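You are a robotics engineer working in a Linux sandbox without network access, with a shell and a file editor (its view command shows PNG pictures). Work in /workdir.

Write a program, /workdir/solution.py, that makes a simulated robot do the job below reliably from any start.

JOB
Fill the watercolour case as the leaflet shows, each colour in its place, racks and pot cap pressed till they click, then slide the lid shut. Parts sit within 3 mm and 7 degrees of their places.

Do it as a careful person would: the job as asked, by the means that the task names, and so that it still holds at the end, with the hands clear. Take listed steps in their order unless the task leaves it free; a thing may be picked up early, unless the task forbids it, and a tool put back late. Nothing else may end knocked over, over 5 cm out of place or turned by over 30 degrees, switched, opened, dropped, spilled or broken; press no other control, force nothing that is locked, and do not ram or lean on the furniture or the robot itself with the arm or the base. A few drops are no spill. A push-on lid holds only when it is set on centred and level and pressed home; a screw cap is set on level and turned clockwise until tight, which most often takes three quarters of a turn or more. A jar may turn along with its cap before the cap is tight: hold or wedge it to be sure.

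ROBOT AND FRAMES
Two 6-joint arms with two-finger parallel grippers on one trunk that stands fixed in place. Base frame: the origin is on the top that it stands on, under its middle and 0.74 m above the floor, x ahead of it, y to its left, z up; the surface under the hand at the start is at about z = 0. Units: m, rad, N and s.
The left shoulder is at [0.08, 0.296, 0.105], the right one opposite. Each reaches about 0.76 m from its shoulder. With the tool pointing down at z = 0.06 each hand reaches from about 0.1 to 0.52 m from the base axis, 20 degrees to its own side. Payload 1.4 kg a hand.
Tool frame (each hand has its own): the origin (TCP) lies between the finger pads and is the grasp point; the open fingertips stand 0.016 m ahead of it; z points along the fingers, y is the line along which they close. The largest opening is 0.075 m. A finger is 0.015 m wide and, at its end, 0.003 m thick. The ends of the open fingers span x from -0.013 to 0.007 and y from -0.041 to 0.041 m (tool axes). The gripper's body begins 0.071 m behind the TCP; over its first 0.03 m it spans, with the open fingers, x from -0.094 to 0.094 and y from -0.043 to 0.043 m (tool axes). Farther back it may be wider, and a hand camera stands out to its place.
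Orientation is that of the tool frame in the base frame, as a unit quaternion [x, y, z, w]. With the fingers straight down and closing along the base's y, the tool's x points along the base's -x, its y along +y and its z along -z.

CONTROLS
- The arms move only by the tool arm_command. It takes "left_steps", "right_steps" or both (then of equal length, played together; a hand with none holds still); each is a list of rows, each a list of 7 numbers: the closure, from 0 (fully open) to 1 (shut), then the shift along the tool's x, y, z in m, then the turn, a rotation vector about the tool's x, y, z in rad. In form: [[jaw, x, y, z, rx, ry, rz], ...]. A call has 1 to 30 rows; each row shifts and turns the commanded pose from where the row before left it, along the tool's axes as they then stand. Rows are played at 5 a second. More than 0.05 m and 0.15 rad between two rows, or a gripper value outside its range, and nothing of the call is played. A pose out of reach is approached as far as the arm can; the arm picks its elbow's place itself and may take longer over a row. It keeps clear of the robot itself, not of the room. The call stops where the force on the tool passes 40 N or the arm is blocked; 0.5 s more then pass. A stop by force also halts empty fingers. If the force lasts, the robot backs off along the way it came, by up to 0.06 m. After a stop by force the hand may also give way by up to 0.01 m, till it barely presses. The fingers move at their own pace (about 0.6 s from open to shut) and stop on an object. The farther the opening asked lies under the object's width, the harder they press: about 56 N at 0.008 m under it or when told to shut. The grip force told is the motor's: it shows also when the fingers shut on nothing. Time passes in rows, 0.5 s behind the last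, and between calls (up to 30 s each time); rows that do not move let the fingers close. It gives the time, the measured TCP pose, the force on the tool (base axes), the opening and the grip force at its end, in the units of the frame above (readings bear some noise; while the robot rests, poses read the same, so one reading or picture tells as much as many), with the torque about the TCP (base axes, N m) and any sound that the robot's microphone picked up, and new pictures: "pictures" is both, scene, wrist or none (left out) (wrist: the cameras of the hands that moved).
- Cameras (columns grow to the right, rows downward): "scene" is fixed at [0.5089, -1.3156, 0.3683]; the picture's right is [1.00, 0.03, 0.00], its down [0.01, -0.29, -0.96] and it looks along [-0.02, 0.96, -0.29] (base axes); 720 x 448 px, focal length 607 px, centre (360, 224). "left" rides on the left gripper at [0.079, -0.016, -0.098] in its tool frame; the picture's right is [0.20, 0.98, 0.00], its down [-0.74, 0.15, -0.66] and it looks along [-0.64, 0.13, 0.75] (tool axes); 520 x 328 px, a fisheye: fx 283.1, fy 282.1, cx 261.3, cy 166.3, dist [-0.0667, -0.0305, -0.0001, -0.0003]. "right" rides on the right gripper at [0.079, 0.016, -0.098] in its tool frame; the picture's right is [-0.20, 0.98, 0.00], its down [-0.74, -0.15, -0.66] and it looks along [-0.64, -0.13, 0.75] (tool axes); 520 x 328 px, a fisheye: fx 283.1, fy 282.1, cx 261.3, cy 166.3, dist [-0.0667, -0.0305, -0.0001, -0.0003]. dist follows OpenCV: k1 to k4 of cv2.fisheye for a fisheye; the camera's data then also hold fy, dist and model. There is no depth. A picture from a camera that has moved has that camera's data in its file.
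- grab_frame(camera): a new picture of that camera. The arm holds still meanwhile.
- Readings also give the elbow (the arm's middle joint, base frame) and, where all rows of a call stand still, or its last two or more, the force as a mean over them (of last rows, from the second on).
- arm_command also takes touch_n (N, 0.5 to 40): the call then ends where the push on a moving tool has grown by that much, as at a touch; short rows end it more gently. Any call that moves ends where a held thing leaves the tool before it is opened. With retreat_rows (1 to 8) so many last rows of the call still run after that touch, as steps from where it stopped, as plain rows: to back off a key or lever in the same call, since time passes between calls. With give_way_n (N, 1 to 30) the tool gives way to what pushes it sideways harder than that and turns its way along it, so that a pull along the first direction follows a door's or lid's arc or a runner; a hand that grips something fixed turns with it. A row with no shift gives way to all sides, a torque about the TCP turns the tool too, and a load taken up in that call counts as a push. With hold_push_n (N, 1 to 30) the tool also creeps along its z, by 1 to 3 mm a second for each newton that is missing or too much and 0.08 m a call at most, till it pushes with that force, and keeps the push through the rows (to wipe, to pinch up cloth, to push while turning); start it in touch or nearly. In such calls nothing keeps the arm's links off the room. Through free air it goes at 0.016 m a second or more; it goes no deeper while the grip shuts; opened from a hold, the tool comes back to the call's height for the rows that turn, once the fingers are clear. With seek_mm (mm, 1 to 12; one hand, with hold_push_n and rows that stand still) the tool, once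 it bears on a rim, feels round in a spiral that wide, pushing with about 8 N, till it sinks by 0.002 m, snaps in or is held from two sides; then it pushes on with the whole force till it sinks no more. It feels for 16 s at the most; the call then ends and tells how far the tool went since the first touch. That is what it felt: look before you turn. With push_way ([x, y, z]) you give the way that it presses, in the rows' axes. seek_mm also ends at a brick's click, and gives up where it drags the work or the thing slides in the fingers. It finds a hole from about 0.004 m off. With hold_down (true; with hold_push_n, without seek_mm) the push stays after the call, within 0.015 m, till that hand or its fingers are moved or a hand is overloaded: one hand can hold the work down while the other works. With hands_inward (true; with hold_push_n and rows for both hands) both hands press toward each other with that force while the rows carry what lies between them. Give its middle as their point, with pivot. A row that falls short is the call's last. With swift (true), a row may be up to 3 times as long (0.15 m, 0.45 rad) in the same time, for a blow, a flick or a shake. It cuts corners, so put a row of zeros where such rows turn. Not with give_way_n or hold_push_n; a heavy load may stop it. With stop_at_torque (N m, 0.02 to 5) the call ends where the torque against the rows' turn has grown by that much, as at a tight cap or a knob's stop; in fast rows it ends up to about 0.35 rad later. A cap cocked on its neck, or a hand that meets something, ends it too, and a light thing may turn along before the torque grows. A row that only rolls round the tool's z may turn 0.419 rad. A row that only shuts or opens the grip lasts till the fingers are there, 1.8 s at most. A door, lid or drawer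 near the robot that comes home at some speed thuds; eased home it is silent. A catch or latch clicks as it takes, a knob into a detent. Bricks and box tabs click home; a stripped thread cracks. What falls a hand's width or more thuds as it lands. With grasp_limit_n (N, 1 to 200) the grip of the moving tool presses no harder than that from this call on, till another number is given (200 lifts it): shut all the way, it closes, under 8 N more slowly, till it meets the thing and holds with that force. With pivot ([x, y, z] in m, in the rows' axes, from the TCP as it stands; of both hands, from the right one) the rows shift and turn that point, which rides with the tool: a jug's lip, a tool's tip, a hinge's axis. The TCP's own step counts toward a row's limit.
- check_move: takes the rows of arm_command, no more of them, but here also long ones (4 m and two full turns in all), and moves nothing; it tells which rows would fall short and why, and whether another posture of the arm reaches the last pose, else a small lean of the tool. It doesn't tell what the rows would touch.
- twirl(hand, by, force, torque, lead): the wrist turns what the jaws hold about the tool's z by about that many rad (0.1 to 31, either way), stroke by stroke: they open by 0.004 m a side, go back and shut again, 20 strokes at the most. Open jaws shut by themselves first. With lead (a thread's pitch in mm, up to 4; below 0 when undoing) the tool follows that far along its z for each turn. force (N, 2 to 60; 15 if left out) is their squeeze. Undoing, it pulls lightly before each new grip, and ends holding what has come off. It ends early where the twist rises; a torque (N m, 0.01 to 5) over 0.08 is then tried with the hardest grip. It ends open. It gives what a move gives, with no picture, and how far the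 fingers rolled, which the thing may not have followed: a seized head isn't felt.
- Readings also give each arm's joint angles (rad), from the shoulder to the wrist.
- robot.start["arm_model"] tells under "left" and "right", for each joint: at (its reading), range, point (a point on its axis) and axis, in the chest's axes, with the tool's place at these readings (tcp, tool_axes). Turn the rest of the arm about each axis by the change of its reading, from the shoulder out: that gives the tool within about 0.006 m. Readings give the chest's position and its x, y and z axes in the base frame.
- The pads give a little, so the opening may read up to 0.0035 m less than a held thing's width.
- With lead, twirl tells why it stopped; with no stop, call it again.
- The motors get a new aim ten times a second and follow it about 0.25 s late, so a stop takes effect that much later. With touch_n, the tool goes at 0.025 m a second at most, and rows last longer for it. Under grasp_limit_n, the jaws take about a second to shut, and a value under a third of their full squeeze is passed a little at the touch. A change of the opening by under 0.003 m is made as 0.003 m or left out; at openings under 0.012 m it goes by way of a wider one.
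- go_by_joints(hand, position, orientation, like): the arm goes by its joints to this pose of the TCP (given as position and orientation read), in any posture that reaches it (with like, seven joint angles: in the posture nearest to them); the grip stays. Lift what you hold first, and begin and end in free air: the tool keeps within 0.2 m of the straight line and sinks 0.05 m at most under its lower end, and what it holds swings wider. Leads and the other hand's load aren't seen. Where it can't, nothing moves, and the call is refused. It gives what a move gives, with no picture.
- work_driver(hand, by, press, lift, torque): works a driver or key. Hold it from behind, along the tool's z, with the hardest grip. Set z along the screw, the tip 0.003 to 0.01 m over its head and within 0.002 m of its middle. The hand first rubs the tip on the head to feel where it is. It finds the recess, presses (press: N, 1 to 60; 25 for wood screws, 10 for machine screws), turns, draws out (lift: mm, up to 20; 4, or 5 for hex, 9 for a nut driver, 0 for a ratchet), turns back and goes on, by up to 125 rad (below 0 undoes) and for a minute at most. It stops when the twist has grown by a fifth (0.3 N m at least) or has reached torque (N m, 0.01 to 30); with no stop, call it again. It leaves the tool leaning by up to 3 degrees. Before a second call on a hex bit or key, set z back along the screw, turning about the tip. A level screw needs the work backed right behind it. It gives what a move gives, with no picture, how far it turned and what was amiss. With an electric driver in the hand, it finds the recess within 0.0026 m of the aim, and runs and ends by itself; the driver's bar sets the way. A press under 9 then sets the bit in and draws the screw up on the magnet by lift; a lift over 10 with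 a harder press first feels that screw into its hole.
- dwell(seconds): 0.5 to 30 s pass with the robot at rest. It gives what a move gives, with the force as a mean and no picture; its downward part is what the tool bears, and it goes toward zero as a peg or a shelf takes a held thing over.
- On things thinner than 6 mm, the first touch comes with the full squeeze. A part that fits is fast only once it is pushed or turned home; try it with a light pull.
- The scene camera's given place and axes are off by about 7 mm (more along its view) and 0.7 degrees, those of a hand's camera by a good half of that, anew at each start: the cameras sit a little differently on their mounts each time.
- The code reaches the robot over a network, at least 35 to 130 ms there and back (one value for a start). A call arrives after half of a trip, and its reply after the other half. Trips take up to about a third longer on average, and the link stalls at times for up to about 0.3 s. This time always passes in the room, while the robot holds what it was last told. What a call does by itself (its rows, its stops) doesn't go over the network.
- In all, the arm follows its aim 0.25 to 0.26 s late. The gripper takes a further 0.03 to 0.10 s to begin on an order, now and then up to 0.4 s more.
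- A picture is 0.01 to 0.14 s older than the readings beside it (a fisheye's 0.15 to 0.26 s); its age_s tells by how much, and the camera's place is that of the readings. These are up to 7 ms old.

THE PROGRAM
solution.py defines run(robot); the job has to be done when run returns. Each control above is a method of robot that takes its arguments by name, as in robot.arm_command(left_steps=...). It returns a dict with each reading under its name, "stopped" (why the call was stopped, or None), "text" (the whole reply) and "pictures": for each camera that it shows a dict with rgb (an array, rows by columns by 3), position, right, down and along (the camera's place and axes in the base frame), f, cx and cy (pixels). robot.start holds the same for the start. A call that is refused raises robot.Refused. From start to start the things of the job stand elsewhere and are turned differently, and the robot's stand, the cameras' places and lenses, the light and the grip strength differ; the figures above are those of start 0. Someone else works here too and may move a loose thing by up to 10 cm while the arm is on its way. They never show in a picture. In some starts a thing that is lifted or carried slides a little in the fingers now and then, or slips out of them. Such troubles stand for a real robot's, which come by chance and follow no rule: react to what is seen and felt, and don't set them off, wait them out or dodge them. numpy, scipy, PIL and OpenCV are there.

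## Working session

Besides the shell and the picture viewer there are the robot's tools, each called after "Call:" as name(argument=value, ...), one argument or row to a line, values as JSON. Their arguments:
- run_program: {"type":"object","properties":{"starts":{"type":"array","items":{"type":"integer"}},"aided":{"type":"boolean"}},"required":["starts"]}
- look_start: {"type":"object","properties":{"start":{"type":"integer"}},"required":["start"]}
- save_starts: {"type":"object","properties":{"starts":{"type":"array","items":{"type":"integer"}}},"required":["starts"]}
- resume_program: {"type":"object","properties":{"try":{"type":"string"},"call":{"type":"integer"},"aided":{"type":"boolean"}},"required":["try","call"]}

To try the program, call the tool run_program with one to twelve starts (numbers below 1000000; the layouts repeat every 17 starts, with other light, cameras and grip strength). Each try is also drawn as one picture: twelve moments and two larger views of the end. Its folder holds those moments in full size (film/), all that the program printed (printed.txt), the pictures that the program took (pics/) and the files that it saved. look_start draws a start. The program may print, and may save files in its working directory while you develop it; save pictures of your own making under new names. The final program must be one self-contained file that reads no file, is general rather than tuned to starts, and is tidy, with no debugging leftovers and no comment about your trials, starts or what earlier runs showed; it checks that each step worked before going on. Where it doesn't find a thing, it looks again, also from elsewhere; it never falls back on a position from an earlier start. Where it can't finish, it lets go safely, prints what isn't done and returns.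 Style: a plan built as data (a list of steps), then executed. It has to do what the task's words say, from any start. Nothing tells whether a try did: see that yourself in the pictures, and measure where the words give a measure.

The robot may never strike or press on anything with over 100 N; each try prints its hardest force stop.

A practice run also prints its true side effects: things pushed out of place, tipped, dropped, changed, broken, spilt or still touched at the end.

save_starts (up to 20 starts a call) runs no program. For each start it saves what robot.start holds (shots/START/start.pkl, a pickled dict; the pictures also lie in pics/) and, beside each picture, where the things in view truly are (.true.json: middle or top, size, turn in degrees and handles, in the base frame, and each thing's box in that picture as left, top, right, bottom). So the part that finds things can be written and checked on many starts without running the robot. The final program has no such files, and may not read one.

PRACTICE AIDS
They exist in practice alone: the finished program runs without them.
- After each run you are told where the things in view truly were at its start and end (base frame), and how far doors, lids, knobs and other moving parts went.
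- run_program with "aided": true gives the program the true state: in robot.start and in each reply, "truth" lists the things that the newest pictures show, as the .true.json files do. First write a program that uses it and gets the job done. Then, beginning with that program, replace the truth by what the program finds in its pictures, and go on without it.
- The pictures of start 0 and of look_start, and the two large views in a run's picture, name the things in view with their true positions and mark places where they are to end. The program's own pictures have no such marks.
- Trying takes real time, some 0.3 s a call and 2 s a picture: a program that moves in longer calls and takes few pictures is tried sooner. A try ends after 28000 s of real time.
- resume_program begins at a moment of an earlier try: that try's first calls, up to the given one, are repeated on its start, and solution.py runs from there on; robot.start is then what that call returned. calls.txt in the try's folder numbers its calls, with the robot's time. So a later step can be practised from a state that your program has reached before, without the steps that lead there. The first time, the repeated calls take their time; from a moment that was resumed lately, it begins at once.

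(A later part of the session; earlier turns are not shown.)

```bash
cd /workdir && python - <<'EOF'
p='src/k_worker.py';s=open(p).read()
s=s.replace('''IN_HAND_DOUBT = np.diag([0.003, 0.0007, 0.002, 0.01, 0.05, 0.01]) ** 2
''','''IN_HAND_DOUBT = np.diag([0.0015, 0.0007, 0.0015, 0.01, 0.05, 0.01]) ** 2
''')
s=s.replace('''    stations = ((-4.5, 22, 1), (-4.5, 4, 1), (-4.5, -dip - 2, 1), (5, -dip - 2, 1), (4, -dip - 4, 1), (1, -dip - 3.5, 0))
''','''    stations = ((-4.5, 22, 1), (-4.5, 4, 1), (-4.5, -dip - 2, 1), (2, -dip - 2, 1), (5, -dip - 3.5, 1), (4, -dip - 5, 1), (1, -dip - 4.5, 0))
''')
s=s.replace('''class Worker:
''','''def close_fit(view, kind, wire, T, doubt, reaches, **options):
    """A fit in one close picture, which tells a small part's distance only roughly."""
    ray = np.r_[unit(apply(T, kind.middle) - view.eye), 0, 0, 0]
    noise = np.outer(ray, ray) * (0.00003 / kind.half.max()) ** 2
    found = fit(view, wire, T, doubt + noise, reaches, paint_at(view, kind, T), **options)
    found.T = nudge(T, doubt @ np.linalg.solve(doubt + noise, between(T, found.T)))
    return found


class Worker:
''')
a=s.index('    def spot(self');b=s.index('    def spot_case')
s=s[:a]+'''    def spot(self, part, view, reach=0.01, height=0.0015):
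        """Fit a part that should lie at rest in a picture; height is the doubt in that."""
        kind, room = part.kind, self.room
        view = view.without([apply(other.T, other.kind.corners) for other in room.parts
                             if other is not part and other.seat is not None and other.kind is PAN_KIND])
        size = kind.half.max()
        T = sweep(view, kind.wire, part.T, reach, 0 if kind.round and part.T[2, 2] > 0.9 else reach / 3 / size / DEG, size)
        guesses = [T]
        for grow in (0.003, -0.003) * (reach > 0.005):
            rest = room.settled(kind, levelled(T), grow)
            if all(norm(between(guess, rest)[3:]) > 0.08 for guess in guesses):
                guesses.append(rest)
        fits = [close_fit(view, kind, kind.wire, guess, np.diag([0.003, 0.003, height, lean, lean, 0.05]) ** 2, (6, 4, 2.5))
                for guess in guesses for lean in [0.004 + 0.1 * norm(between(guess, levelled(guess))[3:])]]
        found = max(fits, key=lambda found: found.score + 0.03 * (found is fits[0]))
        note("spot", part.kind.name, part.colour, ["%.2f" % f.score for f in fits], between(part.T, found.T))
        if found.score < 0.4:
            raise Trouble(f"the {part.kind.name} is not where it was")
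        part.T = found.T

    def spot_held(self, arm, view):
        kind, T, turn = arm.held.kind, view.tool @ arm.hold, both_parts(view.tool)
        found = close_fit(view, kind, kind.upper_wire, T, turn @ IN_HAND_DOUBT @ turn.T, (12, 8, 5, 3, 2),
                          blocked=view.off_lens if kind is PAN_KIND else None,
                          hidden=lambda points, eye: behind(*(apply(inv(self.room.case.T), p) for p in (points, eye)), CASE_WALLS[:4]))
        note("held score %.2f n %d" % (found.score, found.count), between(arm.hold, inv(view.tool) @ found.T))
        arm.hold, arm.held.T = inv(view.tool) @ found.T, found.T

'''+s[b:]
a=s.index('    def take(self');b=s.index('    def put(self')
s=s[:a]+'''    def feel(self, arm, part, grasp):
        """Touch the ground on both sides of a part, which tells its height better than pictures; False if it is too low."""
        room, tips = self.room, np.vstack([TIP + (0, side * (grasp.opening / 2 + 0.001), 0) for side in (1, -1)])

        def heights(tool):
            return np.array([(apply(tool, tips)[:, 2] - room.ground(apply(tool, tips), grow=grow)).min() for grow in (0.003, -0.003)])

        wanted, rest = part.T @ grasp.T, room.settled(part.kind, levelled(part.T))
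        error = part.middle[2] - apply(rest, part.kind.middle)[2]
        if abs(error) > 0.007 or heights(wanted)[1] - error > 0.016:
            return False
        arm.glide(hover(wanted, 0.012), wanted, shift(z=error - heights(wanted)[1] - 0.006) @ wanted, still=2)
        felt = min(heights(arm.tool), key=lambda height: abs(height - error))
        note("feel: seen %.1f felt" % (error / MM), heights(arm.tool) / MM, arm.force)
        if abs(felt - error) < 0.005:
            ray = unit(part.middle - apply(hover(wanted), arm.mount[:3, 3]))
            part.T = pose((felt - error) * ray / ray[2]) @ part.T
        return True

    def take(self, part, move):
        arm, grasp = move.arm, move.grasp
        arm.opening, part.T = grasp.opening, move.start
        self.spot(part, self.go(arm, hover(part.T @ grasp.T)))
        felt = self.feel(arm, part, grasp)
        if not felt:
            arm.glide(hover(part.T @ grasp.T, 0.012), part.T @ grasp.T, still=2)
        self.spot(part, self.room.look(arm), 0.004, 0.0004 if felt else 0.0015)
        wanted = part.T @ grasp.T
        for attempt in range(7):
            miss = apply(inv(wanted) @ arm.tool, PAD) - PAD
            note("miss", between(np.eye(4), inv(wanted) @ arm.tool))
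            if np.all(np.abs(miss) < np.array([0.002, 0.003, 0.001]) * (1 + attempt / 5)):
                break
            arm.glide(*[hover(wanted, 0.01)] * (attempt > 0), wanted, pace=0.008)
        else:
            raise Trouble(f"the hand did not get to the {part.kind.name}")
        arm.grip(0, grasp_limit_n=GRIP_FORCES[part.kind.name])
        miss = apply(inv(wanted) @ arm.tool, PAD) - PAD
        note("gap %.1f" % (arm.gap / MM), arm.reply[arm.name + "_grip_force"], miss / MM)
        if not -0.005 < arm.gap - grasp.width < 0.003:
            raise Trouble(f"the {part.kind.name} was not gripped")
        arm.held, arm.hold = part, pose(-miss * (1, 0, 1)) @ inv(grasp.shut)
        arm.glide(hover(arm.tool), pace=0.02)

    def release(self, arm, opening):
        """Stop pushing, let go and draw back; a picture from there."""
        arm.push(0 * UP, still=1)
        arm.held.T, arm.held = arm.tool @ arm.hold, None
        arm.grip(opening)
        arm.glide(hover(arm.tool, 0.015), hover(arm.tool), still=2)
        return self.room.look(arm)

'''+s[b:]
s=s.replace("view = self.release(arm, move.grasp.width + SPARE)","view = self.release(arm, move.grasp.opening)")
s=s.replace('''            arm.glide(shift(z=between(way[2], arm.tool)[2] + 0.0003) @ way[3], pace=0.005)
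            arm.glide(*way[4:], pace=0.008, still=2)
            view = room.look(arm)
''','''            arm.glide(*shift(z=between(way[2], arm.tool)[2] + 0.0003) @ way[3:5], pace=0.005)
            arm.glide(*way[5:], pace=0.008, still=2)
            view = room.look(arm)
            self.spot_held(arm, view)
''')
s=s.replace('''        view = self.release(arm, move.grasp.width + 0.006)
        case = self.spot_case(view)
        part.T = case @ step.T @ equal
        self.spot(part, view, 0.004)
        note("SEATED", between(np.eye(4), inv(case @ step.T) @ part.T @ inv(equal)), truth(part.kind.name, np.array(step.seat) + part.kind.middle / MM))
''','''        view = self.release(arm, move.grasp.width + 0.011)
        case = self.spot_case(view)
        part.T = case @ step.T @ equal
        found = close_fit(view, part.kind, part.kind.upper_wire, part.T, np.diag([0.002, 0.002, 0.001, 0.05, 0.05, 0.05]) ** 2, (6, 4, 2.5))
        note("SEATED %.2f" % found.score, between(np.eye(4), inv(case @ step.T) @ found.T @ inv(equal)), truth(part.kind.name, np.array(step.seat) + part.kind.middle / MM))
''')
open(p,'w').write(s)
p='src/l_plan.py';s=open(p).read()
s=s.replace("12.7), 8, colour","14), 7, colour").replace("10.7), 2.3","11), 2")
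open(p,'w').write(s)
EOF
./build.sh dev.py x4.py
```

```text
(no output)
```

Call:
resume_program(
  try="017_start9",
  call=98,
  aided=true,
)

```text
start 9: the program ran to its end; ended at 330 s after 91 calls; force stops 0; side effects: paints pink is still touched; picture: runs/025_start9/film.png
truly, at the start (base frame, m): watercolour case middle [0.352, 0.247, 0.026], turned 31.0 degrees; paint pan middle [0.197, 0.564, 0.012], turned -104.0 degrees; paint pan middle [0.349, 0.553, 0.013], turned 13.0 degrees; paint pan middle [0.203, 0.408, 0.013], turned 91.0 degrees; paint pan middle [0.376, 0.617, 0.013], turned -70.0 degrees; paint pan middle [0.272, 0.468, 0.013], turned -49.0 degrees; paint pan middle [0.508, 0.417, 0.013], turned -50.0 degrees; paint pan middle [0.204, 0.655, 0.013], turned -19.0 degrees; paint pan middle [0.453, 0.657, 0.013], turned -177.0 degrees; paint pan middle [0.132, 0.432, 0.007], turned -85.0 degrees; paint pan middle [0.407, 0.492, 0.013], turned -74.0 degrees; mixing well middle [0.254, -0.013, 0.015], turned 78.0 degrees; mixing well middle [0.117, -0.051, 0.009], turned 151.0 degrees; rinsing pot middle [0.131, -0.177, 0.012], turned 52.0 degrees; travel brush middle [0.307, -0.071, 0.018], turned -90.0 degrees; sliding lid middle [0.433, -0.031, 0.025], turned 89.0 degrees
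truly, at the end (base frame, m): watercolour case middle [0.352, 0.247, 0.026], turned 31.0 degrees; paint pan middle [0.261, 0.223, 0.021], turned -149.0 degrees; paint pan middle [0.282, 0.235, 0.021], turned 31.0 degrees; paint pan middle [0.301, 0.246, 0.025], turned 33.0 degrees; paint pan middle [0.314, 0.255, 0.074], turned -148.0 degrees; paint pan middle [0.272, 0.468, 0.013], turned -49.0 degrees; paint pan middle [0.508, 0.417, 0.013], turned -50.0 degrees; paint pan middle [0.204, 0.655, 0.013], turned -19.0 degrees; paint pan middle [0.453, 0.657, 0.013], turned -177.0 degrees; paint pan middle [0.132, 0.432, 0.007], turned -85.0 degrees; paint pan middle [0.407, 0.492, 0.013], turned -74.0 degrees; mixing well middle [0.254, -0.013, 0.015], turned 78.0 degrees; mixing well middle [0.117, -0.051, 0.009], turned 151.0 degrees; rinsing pot middle [0.131, -0.177, 0.012], turned 52.0 degrees; travel brush middle [0.307, -0.071, 0.018], turned -90.0 degrees; sliding lid middle [0.433, -0.031, 0.025], turned 89.0 degrees
File "solution.py", line 2032, in run | experiment(w) | File "solution.py", line 2056, in experiment | w.install(step) | File "solution.py", line 1958, in install | self.insert(part, move, step) | File "solution.py", line 1919, in insert | raise Trouble(f"the {step.name} would not go in") | <run_path>.Trouble: the pink pan would not go in |
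```

```bash
cd /workdir && cat runs/025_start9/notes.txt | cut -c1-150; python vw.py 025 -s 3 -c 4 -z 70 | tail -1
```

```text
98 CHECKPOINT s2
98 == yellow pan left True
100 spot pan yellow ['0.75', '0.55'] [1.6 -0.1 1.6 | -3.7 -1.4 -3.1]
101 feel: seen 0.6 felt [6.4 6.4] [-2.4  1.9 13.2]
102 spot pan yellow ['0.58'] [-1.3 -0.9 0.2 | 3.3 1.7 2.8]
102 miss [1.3 0.9 -1.0 | 2.0 4.0 1.0]
103 miss [0.9 -1.0 -1.1 | 0.4 0.2 -0.1]
104 gap 29.4 26.5 [ 1.8 -0.2  0. ]
107 held score 0.62 n 46 [1.1 0.5 -1.5 | 0.3 2.8 -0.6]
107 case score 0.88 n 673 [-1.6 -0.1 1.2 | -0.1 0.5 -0.1]
107 ways [4.2, 4.9, 1.7, 7.9]
112 held score 0.59 n 46 [0.9 -0.1 -0.8 | 0.0 6.8 -0.8]
112 case score 0.86 n 449 [-0.5 -0.5 0.4 | -0.2 0.6 -0.1]
112 OFF [0.4 -0.2 2.6 | 0.3 6.6 0.4] [2.7 1.5 4.5]
116 case score 0.84 n 766 [0.8 -0.3 0.9 | -0.2 0.4 0.1]
116 SEATED 0.75 [-0.2 -0.0 -0.3 | -1.1 4.4 0.8] T(-0.7 0.3 0.0 y-1 t0)
116 CHECKPOINT s3
116 == orange pan left True
118 spot pan orange ['0.78'] [0.6 -0.9 1.3 | 0.1 -0.1 -0.1]
119 feel: seen 1.5 felt [2.7 2.7] [1.6 1.7 8.5]
120 spot pan orange ['0.75'] [-1.7 0.5 -0.1 | 0.1 -0.1 1.1]
120 miss [0.1 -3.1 7.1 | -0.0 0.6 1.6]
121 miss [-0.6 -0.7 0.5 | -0.3 -0.0 0.0]
122 gap 29.1 26.1 [-0.5  0.1 -0.2]
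125 held score 0.54 n 46 [-2.1 0.4 -1.3 | 0.2 4.6 -0.2]
125 case score 0.85 n 701 [-0.5 2.0 0.9 | 0.4 0.5 -0.1]
125 ways [1.5, -0.2, -0.1, 1.5]
130 held score 0.60 n 46 [1.1 0.1 0.3 | -0.1 -1.6 0.2]
130 case score 0.83 n 564 [-0.3 -1.1 0.2 | -0.1 0.6 0.1]
130 OFF [0.5 0.6 1.3 | -0.1 -1.9 -0.8] [1.6 0.8 5.5]
134 case score 0.83 n 818 [1.2 -0.2 0.7 | 0.0 0.4 -0.1]
134 SEATED 0.77 [0.2 0.2 0.1 | 0.0 1.5 -1.4] T(-0.5 -0.2 0.0 y-1 t0)
134 CHECKPOINT s4
134 == red pan left True
136 spot pan red ['0.84'] [0.5 1.8 0.7 | 0.2 0.0 -0.4]
137 feel: seen 0.7 felt [3. 3.] [-2.  -0.4 13.6]
138 spot pan red ['0.82'] [-0.1 -1.3 0.0 | 0.3 0.1 -0.8]
138 miss [0.6 3.6 7.5 | -0.4 1.0 -1.0]
139 miss [0.8 -0.3 0.8 | 0.1 0.1 -0.2]
140 gap 29.4 26.6 [ 1.  -0.1  0.8]
143 held score 0.59 n 46 [-0.4 0.5 -0.1 | -0.1 1.2 0.2]
143 case score 0.89 n 682 [-1.2 1.3 0.4 | 0.3 0.3 0.1]
143 ways [1.4, 0.4, 0.3, 1.4]
148 held score 0.61 n 46 [-0.2 0.1 0.1 | -0.2 0.0 -0.1]
148 case score 0.87 n 560 [-0.1 -1.4 0.4 | 0.1 0.5 -0.2]
148 OFF [1.0 0.7 0.8 | 0.0 -0.3 -0.1] [3.6 0.1 3.7]
152 case score 0.84 n 745 [0.9 0.3 0.9 | 0.1 0.2 0.0]
152 SEATED 0.88 [1.0 0.2 -0.1 | 0.0 1.1 0.0] T(0.2 0.1 0.0 y-1 t0)
152 CHECKPOINT s5
152 == pink pan left True
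154 spot pan pink ['0.77'] [-1.1 -0.2 1.6 | -0.5 -0.1 -0.7]
155 feel: seen 1.6 felt [3.6 3.6] [0.3 1.4 6.5]
156 spot pan pink ['0.78'] [-1.2 -0.5 0.0 | 0.3 0.3 0.4]
156 miss [1.2 2.6 6.5 | -0.1 0.5 0.7]
157 miss [0.9 -2.3 1.1 | 0.5 -0.0 -0.0]
158 gap 29.1 25.7 [ 1.7 -0.5  1.1]
161 held score 0.53 n 46 [0.4 -0.3 0.0 | -0.0 0.0 -0.0]
161 case score 0.90 n 675 [-0.3 0.8 1.0 | 0.2 0.2 0.3]
161 ways [1.4, 0.6, 0.6, 1.4]
166 held score 0.59 n 46 [-0.1 -0.1 -0.2 | 0.4 -0.5 -0.0]
166 case score 0.87 n 547 [-0.7 -1.0 -0.1 | 0.1 0.4 -0.1]
166 OFF [6.5 0.0 7.0 | -1.0 -2.7 0.1] [0.8 1.2 8. ]
168 held score 0.71 n 46 [-0.9 0.4 1.0 | -0.1 8.0 0.1]
168 case score 0.88 n 662 [2.0 -0.2 1.2 | 0.0 0.0 -0.1]
168 ways [1.4, -1.4, -1.5, 1.4]
173 held score 0.64 n 46 [-0.7 0.3 0.8 | 0.4 -3.0 -0.4]
173 case score 0.86 n 622 [-1.8 0.6 -0.2 | 0.2 0.4 -0.0]
173 OFF [-0.3 -0.4 7.2 | -1.5 -3.3 -0.4] [ 0.3 -0.3 10.8]
175 held score 0.61 n 46 [-0.3 -0.0 0.6 | -0.6 2.1 0.5]
175 case score 0.88 n 690 [2.1 -0.5 1.1 | 0.0 0.0 -0.0]
175 ways [1.4, -2.2, -2.3, 1.4]
180 held score 0.63 n 46 [-0.4 0.1 0.3 | 0.3 -1.6 -0.3]
180 case score 0.86 n 604 [-1.7 0.2 0.4 | 0.1 0.4 0.0]
180 OFF [2.9 0.3 1.1 | -0.5 -2.2 -0.1] [1.1 1.5 5.2]
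182 held score 0.62 n 46 [-0.0 0.0 0.3 | -0.4 1.7 0.4]
182 case score 0.88 n 678 [1.7 0.1 1.2 | 0.0 -0.0 0.0]
182 ways [1.4, -2.9, -3.0, 1.4]
187 held score 0.63 n 46 [-0.2 0.0 0.1 | 0.4 -1.2 -0.5]
187 case score 0.85 n 615 [-1.7 -0.3 0.5 | 0.1 0.4 0.0]
187 OFF [3.3 0.0 0.9 | -0.6 -2.2 0.5] [1.9 0.4 3.8]
[100, 102, 107, 112, 116, 118, 120, 125, 130, 134, 136, 138, 143, 148, 152, 154, 156, 161, 166, 168, 173, 175, 180, 182, 187, 189]
```

```bash
cd /workdir && python vw.py 025 148 161 166 168 173 175 180 187 -s 3 -c 4 -z 65 | tail -1; python t31.py 025 161 167
```

```text
[100, 102, 107, 112, 116, 118, 120, 125, 130, 134, 136, 138, 143, 148, 152, 154, 156, 161, 166, 168, 173, 175, 180, 182, 187, 189]
162 arm_command {} t283.7 [318.4 263.1  50.4] [-0.058, 0.106, 0.0, 2.039, 0.956, 1.368, 0.442] 0.0291 [1.0, -0.4, 1.5]
163 arm_command {} t284.9 [318.5 262.   48.8] [-0.061, 0.106, 0.0, 2.046, 0.948, 1.36, 0.456] 0.0291 [1.9, 2.2, 10.5]
164 arm_command {} t286.9 [328.4 270.7  48.3] [-0.087, 0.119, 0.0, 2.032, 0.922, 1.36, 0.417] 0.0291 [-1.6, -1.6, -0.9]
165 arm_command {} t290.2 [324.8 258.3  45. ] [0.115, -0.028, 0.0, 2.162, 0.794, 1.653, 0.602] 0.0291 [0.8, 1.2, 8.0]
167 arm_command {} t293.1 [319.  254.3  96.9] [0.131, -0.091, 0.0, 2.009, 1.011, 1.656, 0.62] 0.0291 [0.4, 1.0, -1.8]
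```

View /workdir/pics/a.png

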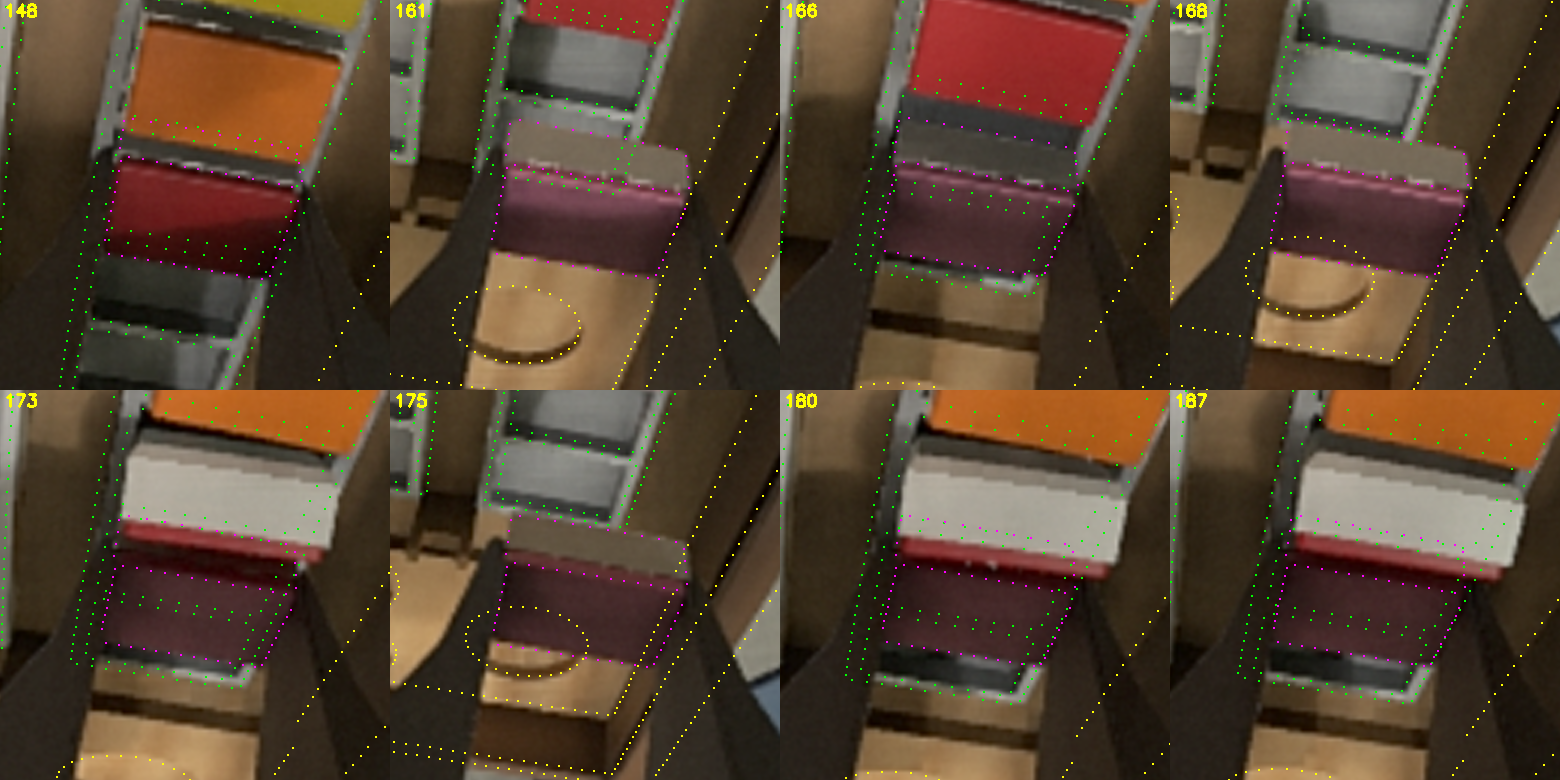

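```bash
cd /workdir && python - <<'EOF'
p='src/k_worker.py';s=open(p).read()
a=s.index('def entries(step)');b=s.index('def close_fit')
s=s[:a]+'''def entries(step):
    """The ways to lead a part into its seat with one corner first, each as poses in the case, and what each is worth.

    The tilted part comes down beside its place till it touches, sweeps level till its low corner
    meets the seat's corner, and sinks. The last pose is the one that the corner then has.
    """
    kind, dip = step.kind, min(step.rim + 0.3, 3.8)
    ways, worths = [], []
    for angle, offset in zip(*combinations(np.arange(8) * np.pi / 4 if kind.round else np.arange(1, 8, 2) * np.pi / 4, (-4.5, -2))):
        side = np.array([np.cos(angle), np.sin(angle), 0])
        corner = kind.half * (side if kind.round else np.round(side))
        drop = np.cross(UP, corner / kind.half ** 2) * MM * dip * (1 if kind.round else 0.54)
        along = side * (-1 if kind is CAP_KIND else 1)
        stations = ((offset, 22, 1), (offset, 4, 1), (offset, -dip - 2, 1), (2, -dip - 2, 1), (5, -dip - 3.5, 1),
                    (4, -dip - 5, 1), (1, -dip - 4.5, 0), (0, -dip, 1))
        ways.append([step.T @ pose(corner + MM * (a * along + (step.rim + z) * UP)) @ rot(lean * drop) @ pose(-corner)
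                     for a, z, lean in stations])
        worths.append(-0.0008 * offset)
    return np.array(ways), np.array(worths)


'''+s[b:]
a=s.index('            ways = case @ np.array(entries');b=s.index('            arm.glide(*way[:2], still=0)')
s=s[:a]+'''            ways, worths = entries(step)
            ways = case @ ways @ equal @ inv(arm.hold)
            load = np.c_[apply(arm.hold, part.kind.rim), np.zeros(len(part.kind.rim))]
            boxes = [box for box in room.boxes([part]) if (box[0][2, 3] + MM * box[2][2]) > MM * (step.seat[2] + step.rim + 1.5)]
            q = inverse(arm.root, ways)
            gaps = [room.clearance(arm, q[:, :3], arm.gap, load, boxes).min(1), room.clearance(arm, q[:, -1], arm.gap, None, boxes) + 0.002]
            gaps = np.where(arm.slack(q).min(1) > 0, np.min(gaps, 0), -1)
            best = (np.minimum(gaps, 0.004) + 0.1 * gaps + worths).argmax()
            note("ways", best, (gaps / MM).round(1).tolist())
            way = ways[best, :-1]
'''+s[b:]
open(p,'w').write(s)
p='src/f_parts.py';s=open(p).read()
s=s.replace('''        self.rim = ring(high[0] / MM, 0, ANY)[:, :3] if self.round else self.corners
''','''        self.rim = np.vstack([ring(high[0] / MM, z, ANY) if self.round else loop(rectangle(*high[:2] / MM, z), ANY, 5)
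                              for z in (low[2] / MM, high[2] / MM)])[:, :3]
''')
open(p,'w').write(s)
EOF
sed -i "s/^RESUME = .*/RESUME = ('025', 's5')/" x4.py; ./build.sh dev.py x4.py
```

```text
(no output)
```

Call:
resume_program(
  try="025_start9",
  call=152,
  aided=true,
)

```text
start 9: the program ran to its end; ended at 478 s after 112 calls; force stops 0; side effects: paints green is still touched; picture: runs/026_start9/film.png
truly, at the start (base frame, m): watercolour case middle [0.352, 0.247, 0.026], turned 31.0 degrees; paint pan middle [0.197, 0.564, 0.012], turned -104.0 degrees; paint pan middle [0.349, 0.553, 0.013], turned 13.0 degrees; paint pan middle [0.203, 0.408, 0.013], turned 91.0 degrees; paint pan middle [0.376, 0.617, 0.013], turned -70.0 degrees; paint pan middle [0.272, 0.468, 0.013], turned -49.0 degrees; paint pan middle [0.508, 0.417, 0.013], turned -50.0 degrees; paint pan middle [0.204, 0.655, 0.013], turned -19.0 degrees; paint pan middle [0.453, 0.657, 0.013], turned -177.0 degrees; paint pan middle [0.132, 0.432, 0.007], turned -85.0 degrees; paint pan middle [0.407, 0.492, 0.013], turned -74.0 degrees; mixing well middle [0.254, -0.013, 0.015], turned 78.0 degrees; mixing well middle [0.117, -0.051, 0.009], turned 151.0 degrees; rinsing pot middle [0.131, -0.177, 0.012], turned 52.0 degrees; travel brush middle [0.307, -0.071, 0.018], turned -90.0 degrees; sliding lid middle [0.433, -0.031, 0.025], turned 89.0 degrees
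truly, at the end (base frame, m): watercolour case middle [0.352, 0.247, 0.026], turned 31.0 degrees; paint pan middle [0.261, 0.222, 0.021], turned -149.0 degrees; paint pan middle [0.282, 0.235, 0.021], turned 31.0 degrees; paint pan middle [0.303, 0.248, 0.021], turned 31.0 degrees; paint pan middle [0.323, 0.259, 0.021], turned -149.0 degrees; paint pan middle [0.344, 0.272, 0.021], turned -149.0 degrees; paint pan middle [0.289, 0.178, 0.021], turned -149.0 degrees; paint pan middle [0.31, 0.192, 0.024], turned 31.0 degrees; paint pan middle [0.309, 0.189, 0.077], turned -148.0 degrees; paint pan middle [0.132, 0.432, 0.007], turned -85.0 degrees; paint pan middle [0.407, 0.492, 0.013], turned -74.0 degrees; mixing well middle [0.254, -0.013, 0.015], turned 78.0 degrees; mixing well middle [0.117, -0.051, 0.009], turned 151.0 degrees; rinsing pot middle [0.131, -0.177, 0.012], turned 52.0 degrees; travel brush middle [0.307, -0.071, 0.018], turned -90.0 degrees; sliding lid middle [0.433, -0.031, 0.025], turned 89.0 degrees
File "solution.py", line 2038, in run | experiment(w) | File "solution.py", line 2062, in experiment | w.install(step) | File "solution.py", line 1964, in install | self.insert(part, move, step) | File "solution.py", line 1925, in insert | raise Trouble(f"the {step.name} would not go in") | <run_path>.Trouble: the green pan would not go in |
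```

```bash
cd /workdir && grep -v 'case score' runs/026_start9/notes.txt | cut -c1-150
```

```text
152 CHECKPOINT s5
152 == pink pan left True
154 spot pan pink ['0.78'] [-1.1 -0.3 1.7 | -0.5 -0.1 0.1]
155 feel: seen 1.7 felt [3.7 3.7] [1.6 0.7 7.2]
156 spot pan pink ['0.77'] [-1.4 -0.2 -0.0 | 0.4 0.2 -0.2]
156 miss [1.8 3.0 6.4 | -0.5 0.4 0.0]
157 miss [1.6 -0.6 0.4 | 0.2 0.1 0.3]
158 gap 29.1 26.4 [ 1.4 -0.8  0.1]
161 held score 0.48 n 46 [-0.4 0.4 -0.9 | -0.2 -0.7 -0.1]
161 ways 2 [1.3, 3.0, 4.9, 3.4, 4.8, 3.3, 1.3, 3.0]
166 held score 0.59 n 46 [0.2 -0.5 -0.3 | 0.2 1.1 0.5]
166 OFF [-0.2 -0.8 2.3 | -0.6 0.3 -0.5] [-2.6  0.   2.1]
170 SEATED 0.78 [1.1 0.2 -0.5 | 0.5 4.8 0.3] T(-0.5 0.1 0.0 y0 t0)
170 CHECKPOINT s6
170 == purple pan left True
172 spot pan purple ['0.87'] [-1.5 0.7 0.6 | 0.1 0.1 0.4]
173 feel: seen 0.1 felt [2.8 2.8] [-2.1  0.1 11. ]
174 spot pan purple ['0.75'] [0.1 -0.6 -0.0 | 0.3 0.3 -0.2]
174 miss [-1.2 4.8 7.3 | -0.4 0.7 -0.4]
175 miss [1.4 0.2 1.5 | 0.0 0.2 -0.2]
176 miss [-0.2 1.5 0.9 | 0.0 0.0 0.1]
177 gap 29.1 27.5 [-0.1  2.1  1.4]
180 held score 0.64 n 46 [-0.3 0.6 0.3 | -0.0 -0.4 0.4]
180 ways 2 [1.2, 3.0, 4.3, 2.7, 4.3, 2.6, 1.2, 1.7]
185 held score 0.61 n 46 [-0.8 0.1 0.5 | 0.1 -1.2 0.2]
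185 OFF [1.2 0.2 0.4 | -0.2 -2.0 0.1] [-3.4  0.9  0.1]
189 SEATED 0.87 [0.2 -0.4 0.1 | -1.0 0.4 -0.5] T(-0.3 -0.5 0.0 y0 t0)
189 CHECKPOINT s7
189 == blue pan left True
191 spot pan blue ['0.84'] [0.1 1.4 -0.5 | 0.1 0.1 -0.3]
192 feel: seen -0.8 felt [0.5 0.5] [-1.2  1.2  6.7]
193 spot pan blue ['0.84'] [-0.8 -0.5 -0.0 | 0.1 0.2 0.0]
193 miss [-1.2 2.8 6.6 | -0.2 -0.1 0.4]
194 miss [0.6 -0.7 0.2 | 0.4 0.1 0.0]
195 gap 29.1 27.2 [ 1.6 -1.4 -2.5]
198 held score 0.68 n 46 [-0.5 0.5 0.9 | 0.2 -0.4 0.0]
198 ways 2 [9.8, 9.8, 10.1, 8.5, 9.3, 9.2, 6.3, 8.5]
203 held score 0.65 n 46 [-0.5 -0.0 0.5 | 0.2 -0.2 0.1]
203 OFF [1.3 -0.2 -0.1 | -0.6 -1.0 -0.3] [-3.2  0.3 -0.9]
207 SEATED 0.82 [0.9 -0.0 -0.1 | 0.3 -0.5 0.4] T(0.2 -0.7 0.0 y0 t0)
207 CHECKPOINT s8
207 == teal pan left True
209 spot pan teal ['0.77'] [2.9 -5.4 1.7 | -0.0 -0.1 -0.9]
210 feel: seen 1.7 felt [5.9 5.9] [ 0.8  2.1 10.5]
211 spot pan teal ['0.66'] [-2.2 0.5 -0.0 | -0.0 -0.2 -0.2]
211 miss [-4.6 -2.2 7.5 | 0.4 0.5 0.2]
212 miss [-0.5 -0.2 1.1 | -0.2 0.2 0.1]
213 gap 29.4 27.3 [-0.1 -0.2  0.1]
217 held score 0.55 n 46 [-0.7 0.6 -1.2 | -0.1 0.1 0.2]
217 ways 2 [1.3, 3.1, 5.0, 3.6, 4.9, 3.4, 1.3, 3.1]
222 held score 0.58 n 46 [-0.2 0.0 0.5 | -0.1 6.3 0.2]
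222 OFF [0.6 0.1 1.0 | -0.1 5.5 -0.4] [-2.7  0.7  1.7]
226 SEATED 0.87 [-0.2 0.1 -0.6 | -0.2 7.1 -0.6] T(-0.5 -0.7 0.0 y-1 t0)
226 CHECKPOINT s9
226 == green pan left True
228 spot pan green ['0.80'] [2.7 0.1 1.1 | 0.0 0.1 0.7]
229 feel: seen 1.1 felt [3.4 3.4] [0.7 2.4 8.8]
230 spot pan green ['0.58'] [-2.2 0.6 -0.2 | 0.2 0.1 1.8]
230 miss [-2.0 -2.4 6.0 | 1.0 -0.2 1.5]
231 miss [-1.4 -1.3 3.0 | 0.1 -0.4 0.0]
232 miss [-0.4 -2.0 1.3 | -0.0 -0.0 0.0]
233 gap 29.4 25.5 [-0.2 -2.6  1.7]
236 held score 0.77 n 46 [-2.5 0.2 1.8 | 0.6 8.8 0.3]
236 ways 0 [1.4, 3.1, -0.1, -1.0, 0.4, 0.3, 1.4, 3.1]
241 held score 0.74 n 46 [-0.5 0.2 1.1 | -0.4 -1.0 0.0]
241 OFF [4.0 2.5 6.9 | 1.3 -2.4 -0.2] [-2.3  1.4  9.3]
243 held score 0.67 n 46 [-1.4 0.2 0.8 | 0.4 -0.3 -0.1]
243 ways 7 [0.2, 2.0, -1.7, -1.2, -1.4, 0.3, 0.4, 2.4]
248 held score 0.75 n 46 [0.1 0.0 0.7 | -0.4 0.3 0.1]
248 OFF [2.3 -1.0 6.4 | 0.2 -0.7 -0.2] [-0.3 -0.4  6.7]
250 held score 0.69 n 46 [-0.9 0.1 0.3 | 0.4 -0.5 0.3]
250 ways 7 [-0.8, 0.9, -1.4, -1.1, -1.0, -0.1, -0.5, 1.7]
255 held score 0.73 n 46 [0.5 0.1 0.2 | -0.5 0.5 -0.2]
255 OFF [1.6 -0.7 6.1 | 0.2 -0.3 0.3] [-1.1 -0.2  7.1]
257 held score 0.70 n 46 [-1.0 0.1 0.4 | 0.2 -0.7 -0.2]
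257 ways 7 [-1.1, 0.5, -1.2, -0.9, -0.8, -0.6, -1.1, 1.2]
262 held score 0.77 n 46 [0.5 -0.1 0.2 | -0.5 0.8 -0.0]
262 OFF [1.6 -0.7 5.8 | 0.5 -0.2 0.5] [-0.1 -0.8  7. ]
```

```bash
cd /workdir && python vw.py 026 226 228 230 236 241 243 248 262 -s 3 -c 4 -z 65 | tail -1
```

```text
[154, 156, 161, 166, 170, 172, 174, 180, 185, 189, 191, 193, 198, 203, 207, 209, 211, 217, 222, 226, 228, 230, 236, 241, 243, 248, 250, 255, 257, 262, 264]
```

View /workdir/pics/a.png

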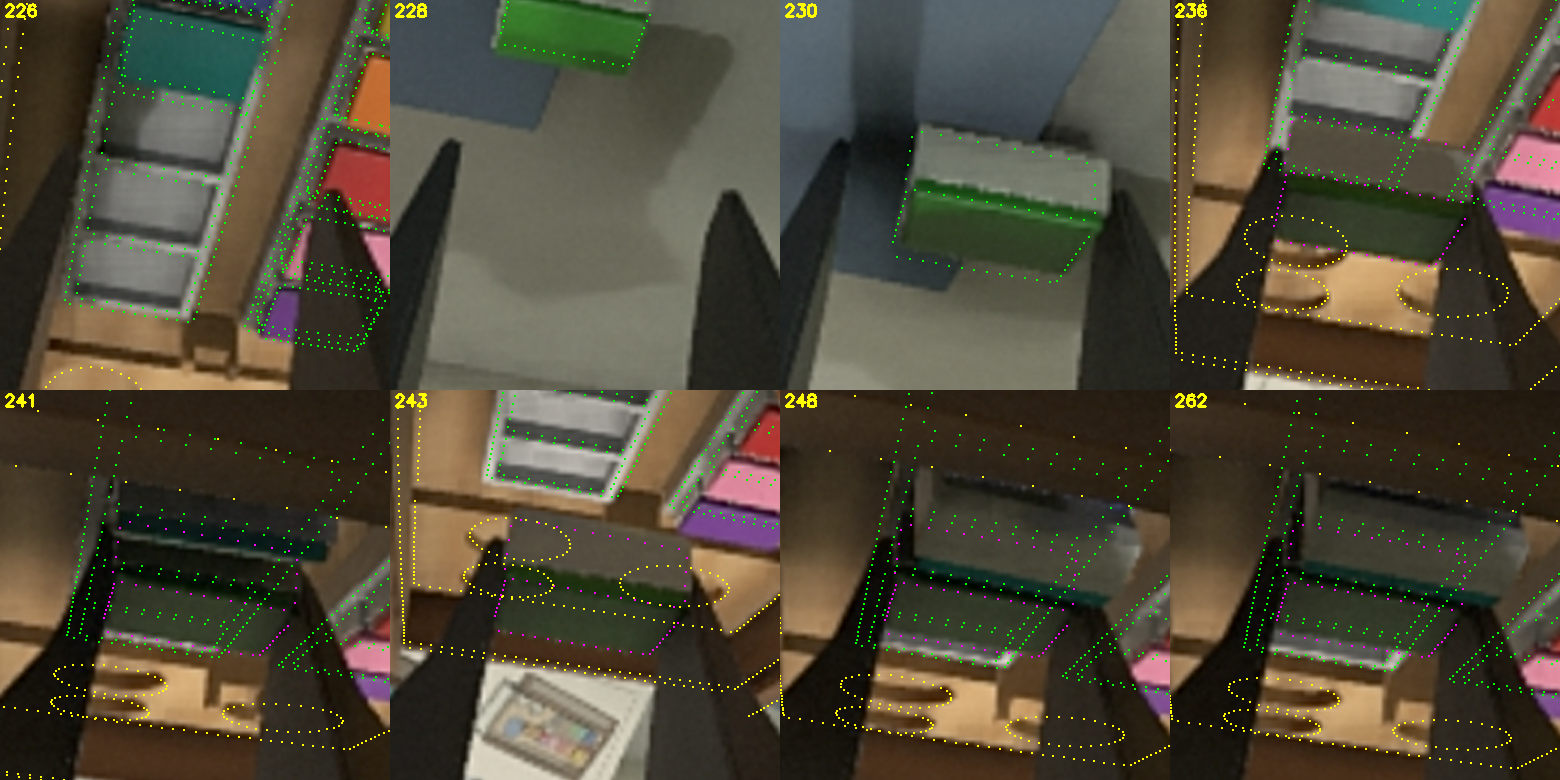

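```bash
cd /workdir && python - <<'EOF'
p='src/j_grasps.py';s=open(p).read()
s=s.replace('''    cost: float
    final: bool         # whether the part can be fitted with it
''','''    cost: float         # of taking the part so
    fitting: float      # the cost of leading it into its seat so
''')
s=s.replace("cost + abs(skew) / 20, abs(swing) <= most))","cost + abs(skew) / 20, (swing / 15) ** 2 if abs(swing) <= most else np.inf))")
s=s.replace("MM * wall, 2, False))","MM * wall, 2, np.inf))")
s=s.replace("np.array([0 if grasp.final else np.inf for grasp in grasps])","[grasp.fitting for grasp in grasps]")
open(p,'w').write(s)
p='src/k_worker.py';s=open(p).read()
s=s.replace('''            gaps = [room.clearance(arm, q[:, :3], arm.gap, load, boxes).min(1), room.clearance(arm, q[:, -1], arm.gap, None, boxes) + 0.002]
''','''            gaps = [room.clearance(arm, q[:, [0, 1, 2, -1]], arm.gap, None, boxes).min(1) + 0.002,
                    room.low_gap(placed(ways[:, :3], load), boxes).min(1) - 0.0015]
''')
open(p,'w').write(s)
EOF
sed -i "s/^RESUME = .*/RESUME = ('026', 's9')/" x4.py; ./build.sh dev.py x4.py
```

```text
(no output)
```

Call:
resume_program(
  try="026_start9",
  call=226,
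  aided=true,
)

```text
start 9: the program ran to its end; ended at 609 s after 107 calls; force stops 0; side effects: paints well0 is still touched; paints base is still touched; picture: runs/027_start9/film.png
truly, at the start (base frame, m): watercolour case middle [0.352, 0.247, 0.026], turned 31.0 degrees; paint pan middle [0.197, 0.564, 0.012], turned -104.0 degrees; paint pan middle [0.349, 0.553, 0.013], turned 13.0 degrees; paint pan middle [0.203, 0.408, 0.013], turned 91.0 degrees; paint pan middle [0.376, 0.617, 0.013], turned -70.0 degrees; paint pan middle [0.272, 0.468, 0.013], turned -49.0 degrees; paint pan middle [0.508, 0.417, 0.013], turned -50.0 degrees; paint pan middle [0.204, 0.655, 0.013], turned -19.0 degrees; paint pan middle [0.453, 0.657, 0.013], turned -177.0 degrees; paint pan middle [0.132, 0.432, 0.007], turned -85.0 degrees; paint pan middle [0.407, 0.492, 0.013], turned -74.0 degrees; mixing well middle [0.254, -0.013, 0.015], turned 78.0 degrees; mixing well middle [0.117, -0.051, 0.009], turned 151.0 degrees; rinsing pot middle [0.131, -0.177, 0.012], turned 52.0 degrees; travel brush middle [0.307, -0.071, 0.018], turned -90.0 degrees; sliding lid middle [0.433, -0.031, 0.025], turned 89.0 degrees
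truly, at the end (base frame, m): watercolour case middle [0.356, 0.242, 0.036], turned 30.0 degrees; paint pan middle [0.265, 0.218, 0.035], turned -150.0 degrees; paint pan middle [0.285, 0.231, 0.035], turned 31.0 degrees; paint pan middle [0.307, 0.243, 0.035], turned 30.0 degrees; paint pan middle [0.327, 0.255, 0.035], turned -150.0 degrees; paint pan middle [0.347, 0.267, 0.035], turned -150.0 degrees; paint pan middle [0.291, 0.175, 0.028], turned -150.0 degrees; paint pan middle [0.311, 0.186, 0.028], turned 30.0 degrees; paint pan middle [0.333, 0.199, 0.028], turned -150.0 degrees; paint pan middle [0.353, 0.211, 0.028], turned -150.0 degrees; paint pan middle [0.374, 0.223, 0.028], turned -149.0 degrees; mixing well middle [0.424, 0.251, 0.031], turned 105.0 degrees; mixing well middle [0.117, -0.051, 0.009], turned 151.0 degrees; rinsing pot middle [0.131, -0.177, 0.012], turned 52.0 degrees; travel brush middle [0.307, -0.07, 0.018], turned -90.0 degrees; sliding lid middle [0.433, -0.031, 0.025], turned 89.0 degrees
File "solution.py", line 2063, in experiment | w.install(step) | File "solution.py", line 1965, in install | self.insert(part, move, step) | File "solution.py", line 1919, in insert | off = between(np.eye(4), inv(self.spot_case(view) @ step.T) @ view.tool @ arm.hold @ inv(equal)) | File "solution.py", line 1826, in spot_case | raise Trouble("the case is not where it was") | <run_path>.Trouble: the case is not where it was |
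```

```bash
cd /workdir && grep -v 'case score 0.[89]' runs/027_start9/notes.txt | cut -c1-150; python vw.py 027 -s 1 -c 4 | tail -1
```

```text
226 CHECKPOINT s9
226 == green pan left False
228 spot pan green ['0.80'] [3.0 0.2 1.2 | 0.0 0.1 0.9]
229 feel: seen 1.2 felt [3.4 3.4] [ 1.7  3.6 10.1]
230 spot pan green ['0.59'] [-2.4 0.7 -0.2 | 0.0 0.1 1.1]
230 miss [-2.0 -3.5 6.0 | 0.8 -0.0 0.8]
231 miss [0.3 -1.1 2.0 | 0.1 0.0 0.0]
232 miss [0.6 -3.9 2.2 | 0.3 0.3 -0.0]
233 miss [1.7 -4.4 3.3 | 0.4 0.4 -0.1]
234 miss [-0.1 -3.6 1.7 | 0.2 0.1 -0.0]
235 gap 29.1 26.2 [ 0.2 -3.8  1.9]
238 held score 0.70 n 46 [-0.5 0.7 0.3 | 0.1 9.7 0.6]
239 put [-2.3 -3.0 4.2 | -0.2 -0.3 0.5]
243 spot pan green ['0.61'] [1.8 3.5 1.5 | -0.0 0.1 -1.0]
243 == green pan left True
245 spot pan green ['0.86'] [-5.1 -5.5 0.3 | 0.1 -0.1 1.1]
246 feel: seen 1.8 felt [3.4 3.4] [1.2 0.9 7.4]
247 spot pan green ['0.66'] [-0.0 -0.0 -0.0 | 0.2 -0.0 0.0]
247 miss [3.4 -1.4 7.3 | 0.0 0.7 -0.4]
248 miss [1.1 -0.9 0.4 | -0.0 -0.1 0.0]
249 gap 29.1 26.6 [ 0.1 -0.7 -1.5]
252 held score 0.58 n 46 [-1.6 0.3 -1.4 | -0.4 -0.1 0.2]
252 case score 0.71 n 452 [0.2 2.8 1.3 | 0.3 0.4 0.1]
252 ways 2 [-0.2, 1.6, 3.5, 2.1, 3.4, 2.0, -0.2, 1.6]
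257 held score 0.63 n 46 [-0.3 0.1 0.2 | -0.2 0.7 -0.2]
257 case score 0.79 n 363 [0.0 -0.8 -0.2 | 0.3 0.5 -0.0]
257 OFF [0.9 -0.3 0.7 | -0.0 -0.0 -0.0] [-3.   0.4 -0.4]
261 case score 0.74 n 544 [0.5 -0.1 1.0 | 0.3 0.2 -0.1]
261 SEATED 0.80 [0.7 -0.6 0.3 | -0.8 1.2 -0.3] T(0.2 -0.4 0.0 y0 t0)
261 CHECKPOINT s10
261 == brown pan left True
263 spot pan brown ['0.77'] [1.4 2.0 1.2 | 0.1 0.1 -0.2]
264 feel: seen 1.4 felt [5.1 5.1] [ 0.4  0.5 14.5]
265 spot pan brown ['0.68'] [-0.1 -0.5 -0.0 | 0.1 0.1 0.1]
265 miss [2.6 3.0 7.3 | -0.3 0.7 0.1]
266 miss [1.4 -0.4 0.9 | 0.1 -0.2 -0.2]
267 gap 29.1 26.1 [ 1.5 -0.7  0.5]
270 held score 0.62 n 46 [-0.8 0.4 0.3 | -0.3 0.5 -0.1]
270 case score 0.73 n 444 [-1.8 1.5 0.7 | 0.3 0.5 0.1]
270 ways 2 [-0.2, 1.6, 3.2, 1.7, 3.2, 1.5, -0.2, 1.6]
275 held score 0.58 n 46 [0.9 0.2 -0.5 | -0.2 2.3 0.2]
275 OFF [-0.4 -0.1 1.8 | 0.3 2.1 -0.4] [-3.1 -0.5  1.3]
279 case score 0.74 n 483 [0.6 -0.2 1.2 | 0.2 0.1 -0.1]
279 SEATED 0.82 [0.4 -0.2 -0.1 | 1.3 8.9 0.6] T(-0.5 -0.4 0.0 y0 t0)
279 CHECKPOINT s11
279 == black pan left True
281 spot pan black ['0.80'] [-0.4 0.3 0.2 | 0.2 0.1 -0.2]
282 feel: seen -0.1 felt [1.8 1.8] [0.3 1.7 8.4]
283 spot pan black ['0.61'] [-0.9 0.3 -0.0 | 0.3 0.2 -0.4]
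283 miss [2.1 2.7 7.2 | -0.3 0.4 -0.1]
284 miss [0.7 -1.0 -0.1 | 0.2 -0.1 0.1]
285 gap 29.1 26.4 [ 0.1 -1.3 -1.6]
288 held score 0.47 n 46 [1.5 0.2 1.5 | -0.1 6.7 0.2]
288 ways 2 [-0.2, 1.5, 3.5, 2.2, 3.5, 2.1, -0.2, 1.5]
293 held score 0.49 n 46 [-0.9 -0.0 -0.8 | -0.1 -4.1 0.2]
293 case score 0.77 n 301 [0.8 -0.3 -0.0 | 0.3 -0.0 -0.1]
293 OFF [1.1 -0.3 1.5 | -0.2 -4.3 -0.2] [-3.7 -0.4 -1.3]
297 case score 0.77 n 407 [0.7 0.5 1.1 | 0.1 -0.2 -0.0]
297 SEATED 0.73 [1.3 0.1 0.0 | 0.8 1.6 0.7] T(0.2 -0.1 0.0 y0 t0)
297 CHECKPOINT s12
297 == well left True
299 spot well None ['0.88'] [-1.1 0.5 0.7 | -0.5 -0.1 -0.4]
300 feel: seen 1.0 felt [4. 4.] [ 1.4 -2.7  9.7]
301 spot well None ['0.75'] [-1.4 0.2 -0.2 | -0.6 0.2 -0.6]
301 miss [-1.7 0.9 7.8 | -0.3 0.7 -0.7]
302 miss [-1.1 1.5 2.9 | -0.1 0.5 0.0]
303 miss [-1.4 -1.4 0.7 | 0.0 0.1 -0.1]
304 gap 31.0 17.1 [-0.4 -1.7  2.3]
307 held score 0.82 n 50 [-0.9 0.1 0.2 | 0.1 -0.2 0.0]
307 ways 2 [9.3, 9.3, 12.5, 12.5, 12.5, 12.5, 12.2, 12.5, 6.7, 6.7, 1.8, 1.0, 0.9, -0.5, 4.0, 2.9]
312 held score 0.77 n 50 [-0.1 0.0 0.3 | 0.2 -0.2 0.0]
312 OFF [-0.1 -0.1 4.1 | -0.7 0.3 -0.1] [3.6 0.6 4.5]
314 held score 0.83 n 50 [-0.2 0.0 0.1 | 0.0 -0.2 0.0]
314 ways 4 [9.3, 9.3, 12.7, 12.7, 12.7, 12.7, 12.1, 12.7, 6.6, 6.6, 1.7, 0.9, 1.1, -0.5, 3.9, 2.9]
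319 held score 0.83 n 47 [-0.7 -0.2 -0.8 | 0.3 -5.9 0.0]
319 OFF [0.1 1.6 2.5 | -5.7 -2.5 0.4] [-4.1  3.2  2.6]
321 held score 0.84 n 48 [-0.4 -0.1 -0.0 | 0.3 -1.1 0.0]
321 ways 4 [4.2, 4.2, 9.3, 10.4, 10.7, 12.4, 7.6, 8.8, 2.1, 2.1, -2.2, -3.4, -2.9, -4.9, -1000.0, -1000.0]
326 held score 0.77 n 48 [-0.6 -0.1 -0.1 | 0.1 -3.1 0.0]
326 OFF [0.1 1.3 2.0 | -9.2 -1.1 0.5] [-5.2  3.1  2.8]
328 held score 0.81 n 46 [-0.1 0.0 -0.3 | 0.1 -1.2 0.0]
328 ways 4 [-1000.0, -1000.0, 5.1, 6.3, 6.7, 8.5, 3.7, 5.1, -1.2, -1.2, -5.9, -5.9, -1000.0, -1000.0, -1000.0, -1000.0]
333 held score 0.81 n 45 [-0.8 -0.1 -0.1 | -0.2 -3.4 -0.1]
333 case score 0.34 n 377 [6.3 6.0 1.1 | 5.4 2.9 0.4]
[228, 230, 238, 243, 245, 247, 252, 257, 261, 263, 265, 270, 275, 279, 281, 283, 288, 293, 297, 299, 301, 307, 312, 314, 319, 321, 326, 328, 333]
```

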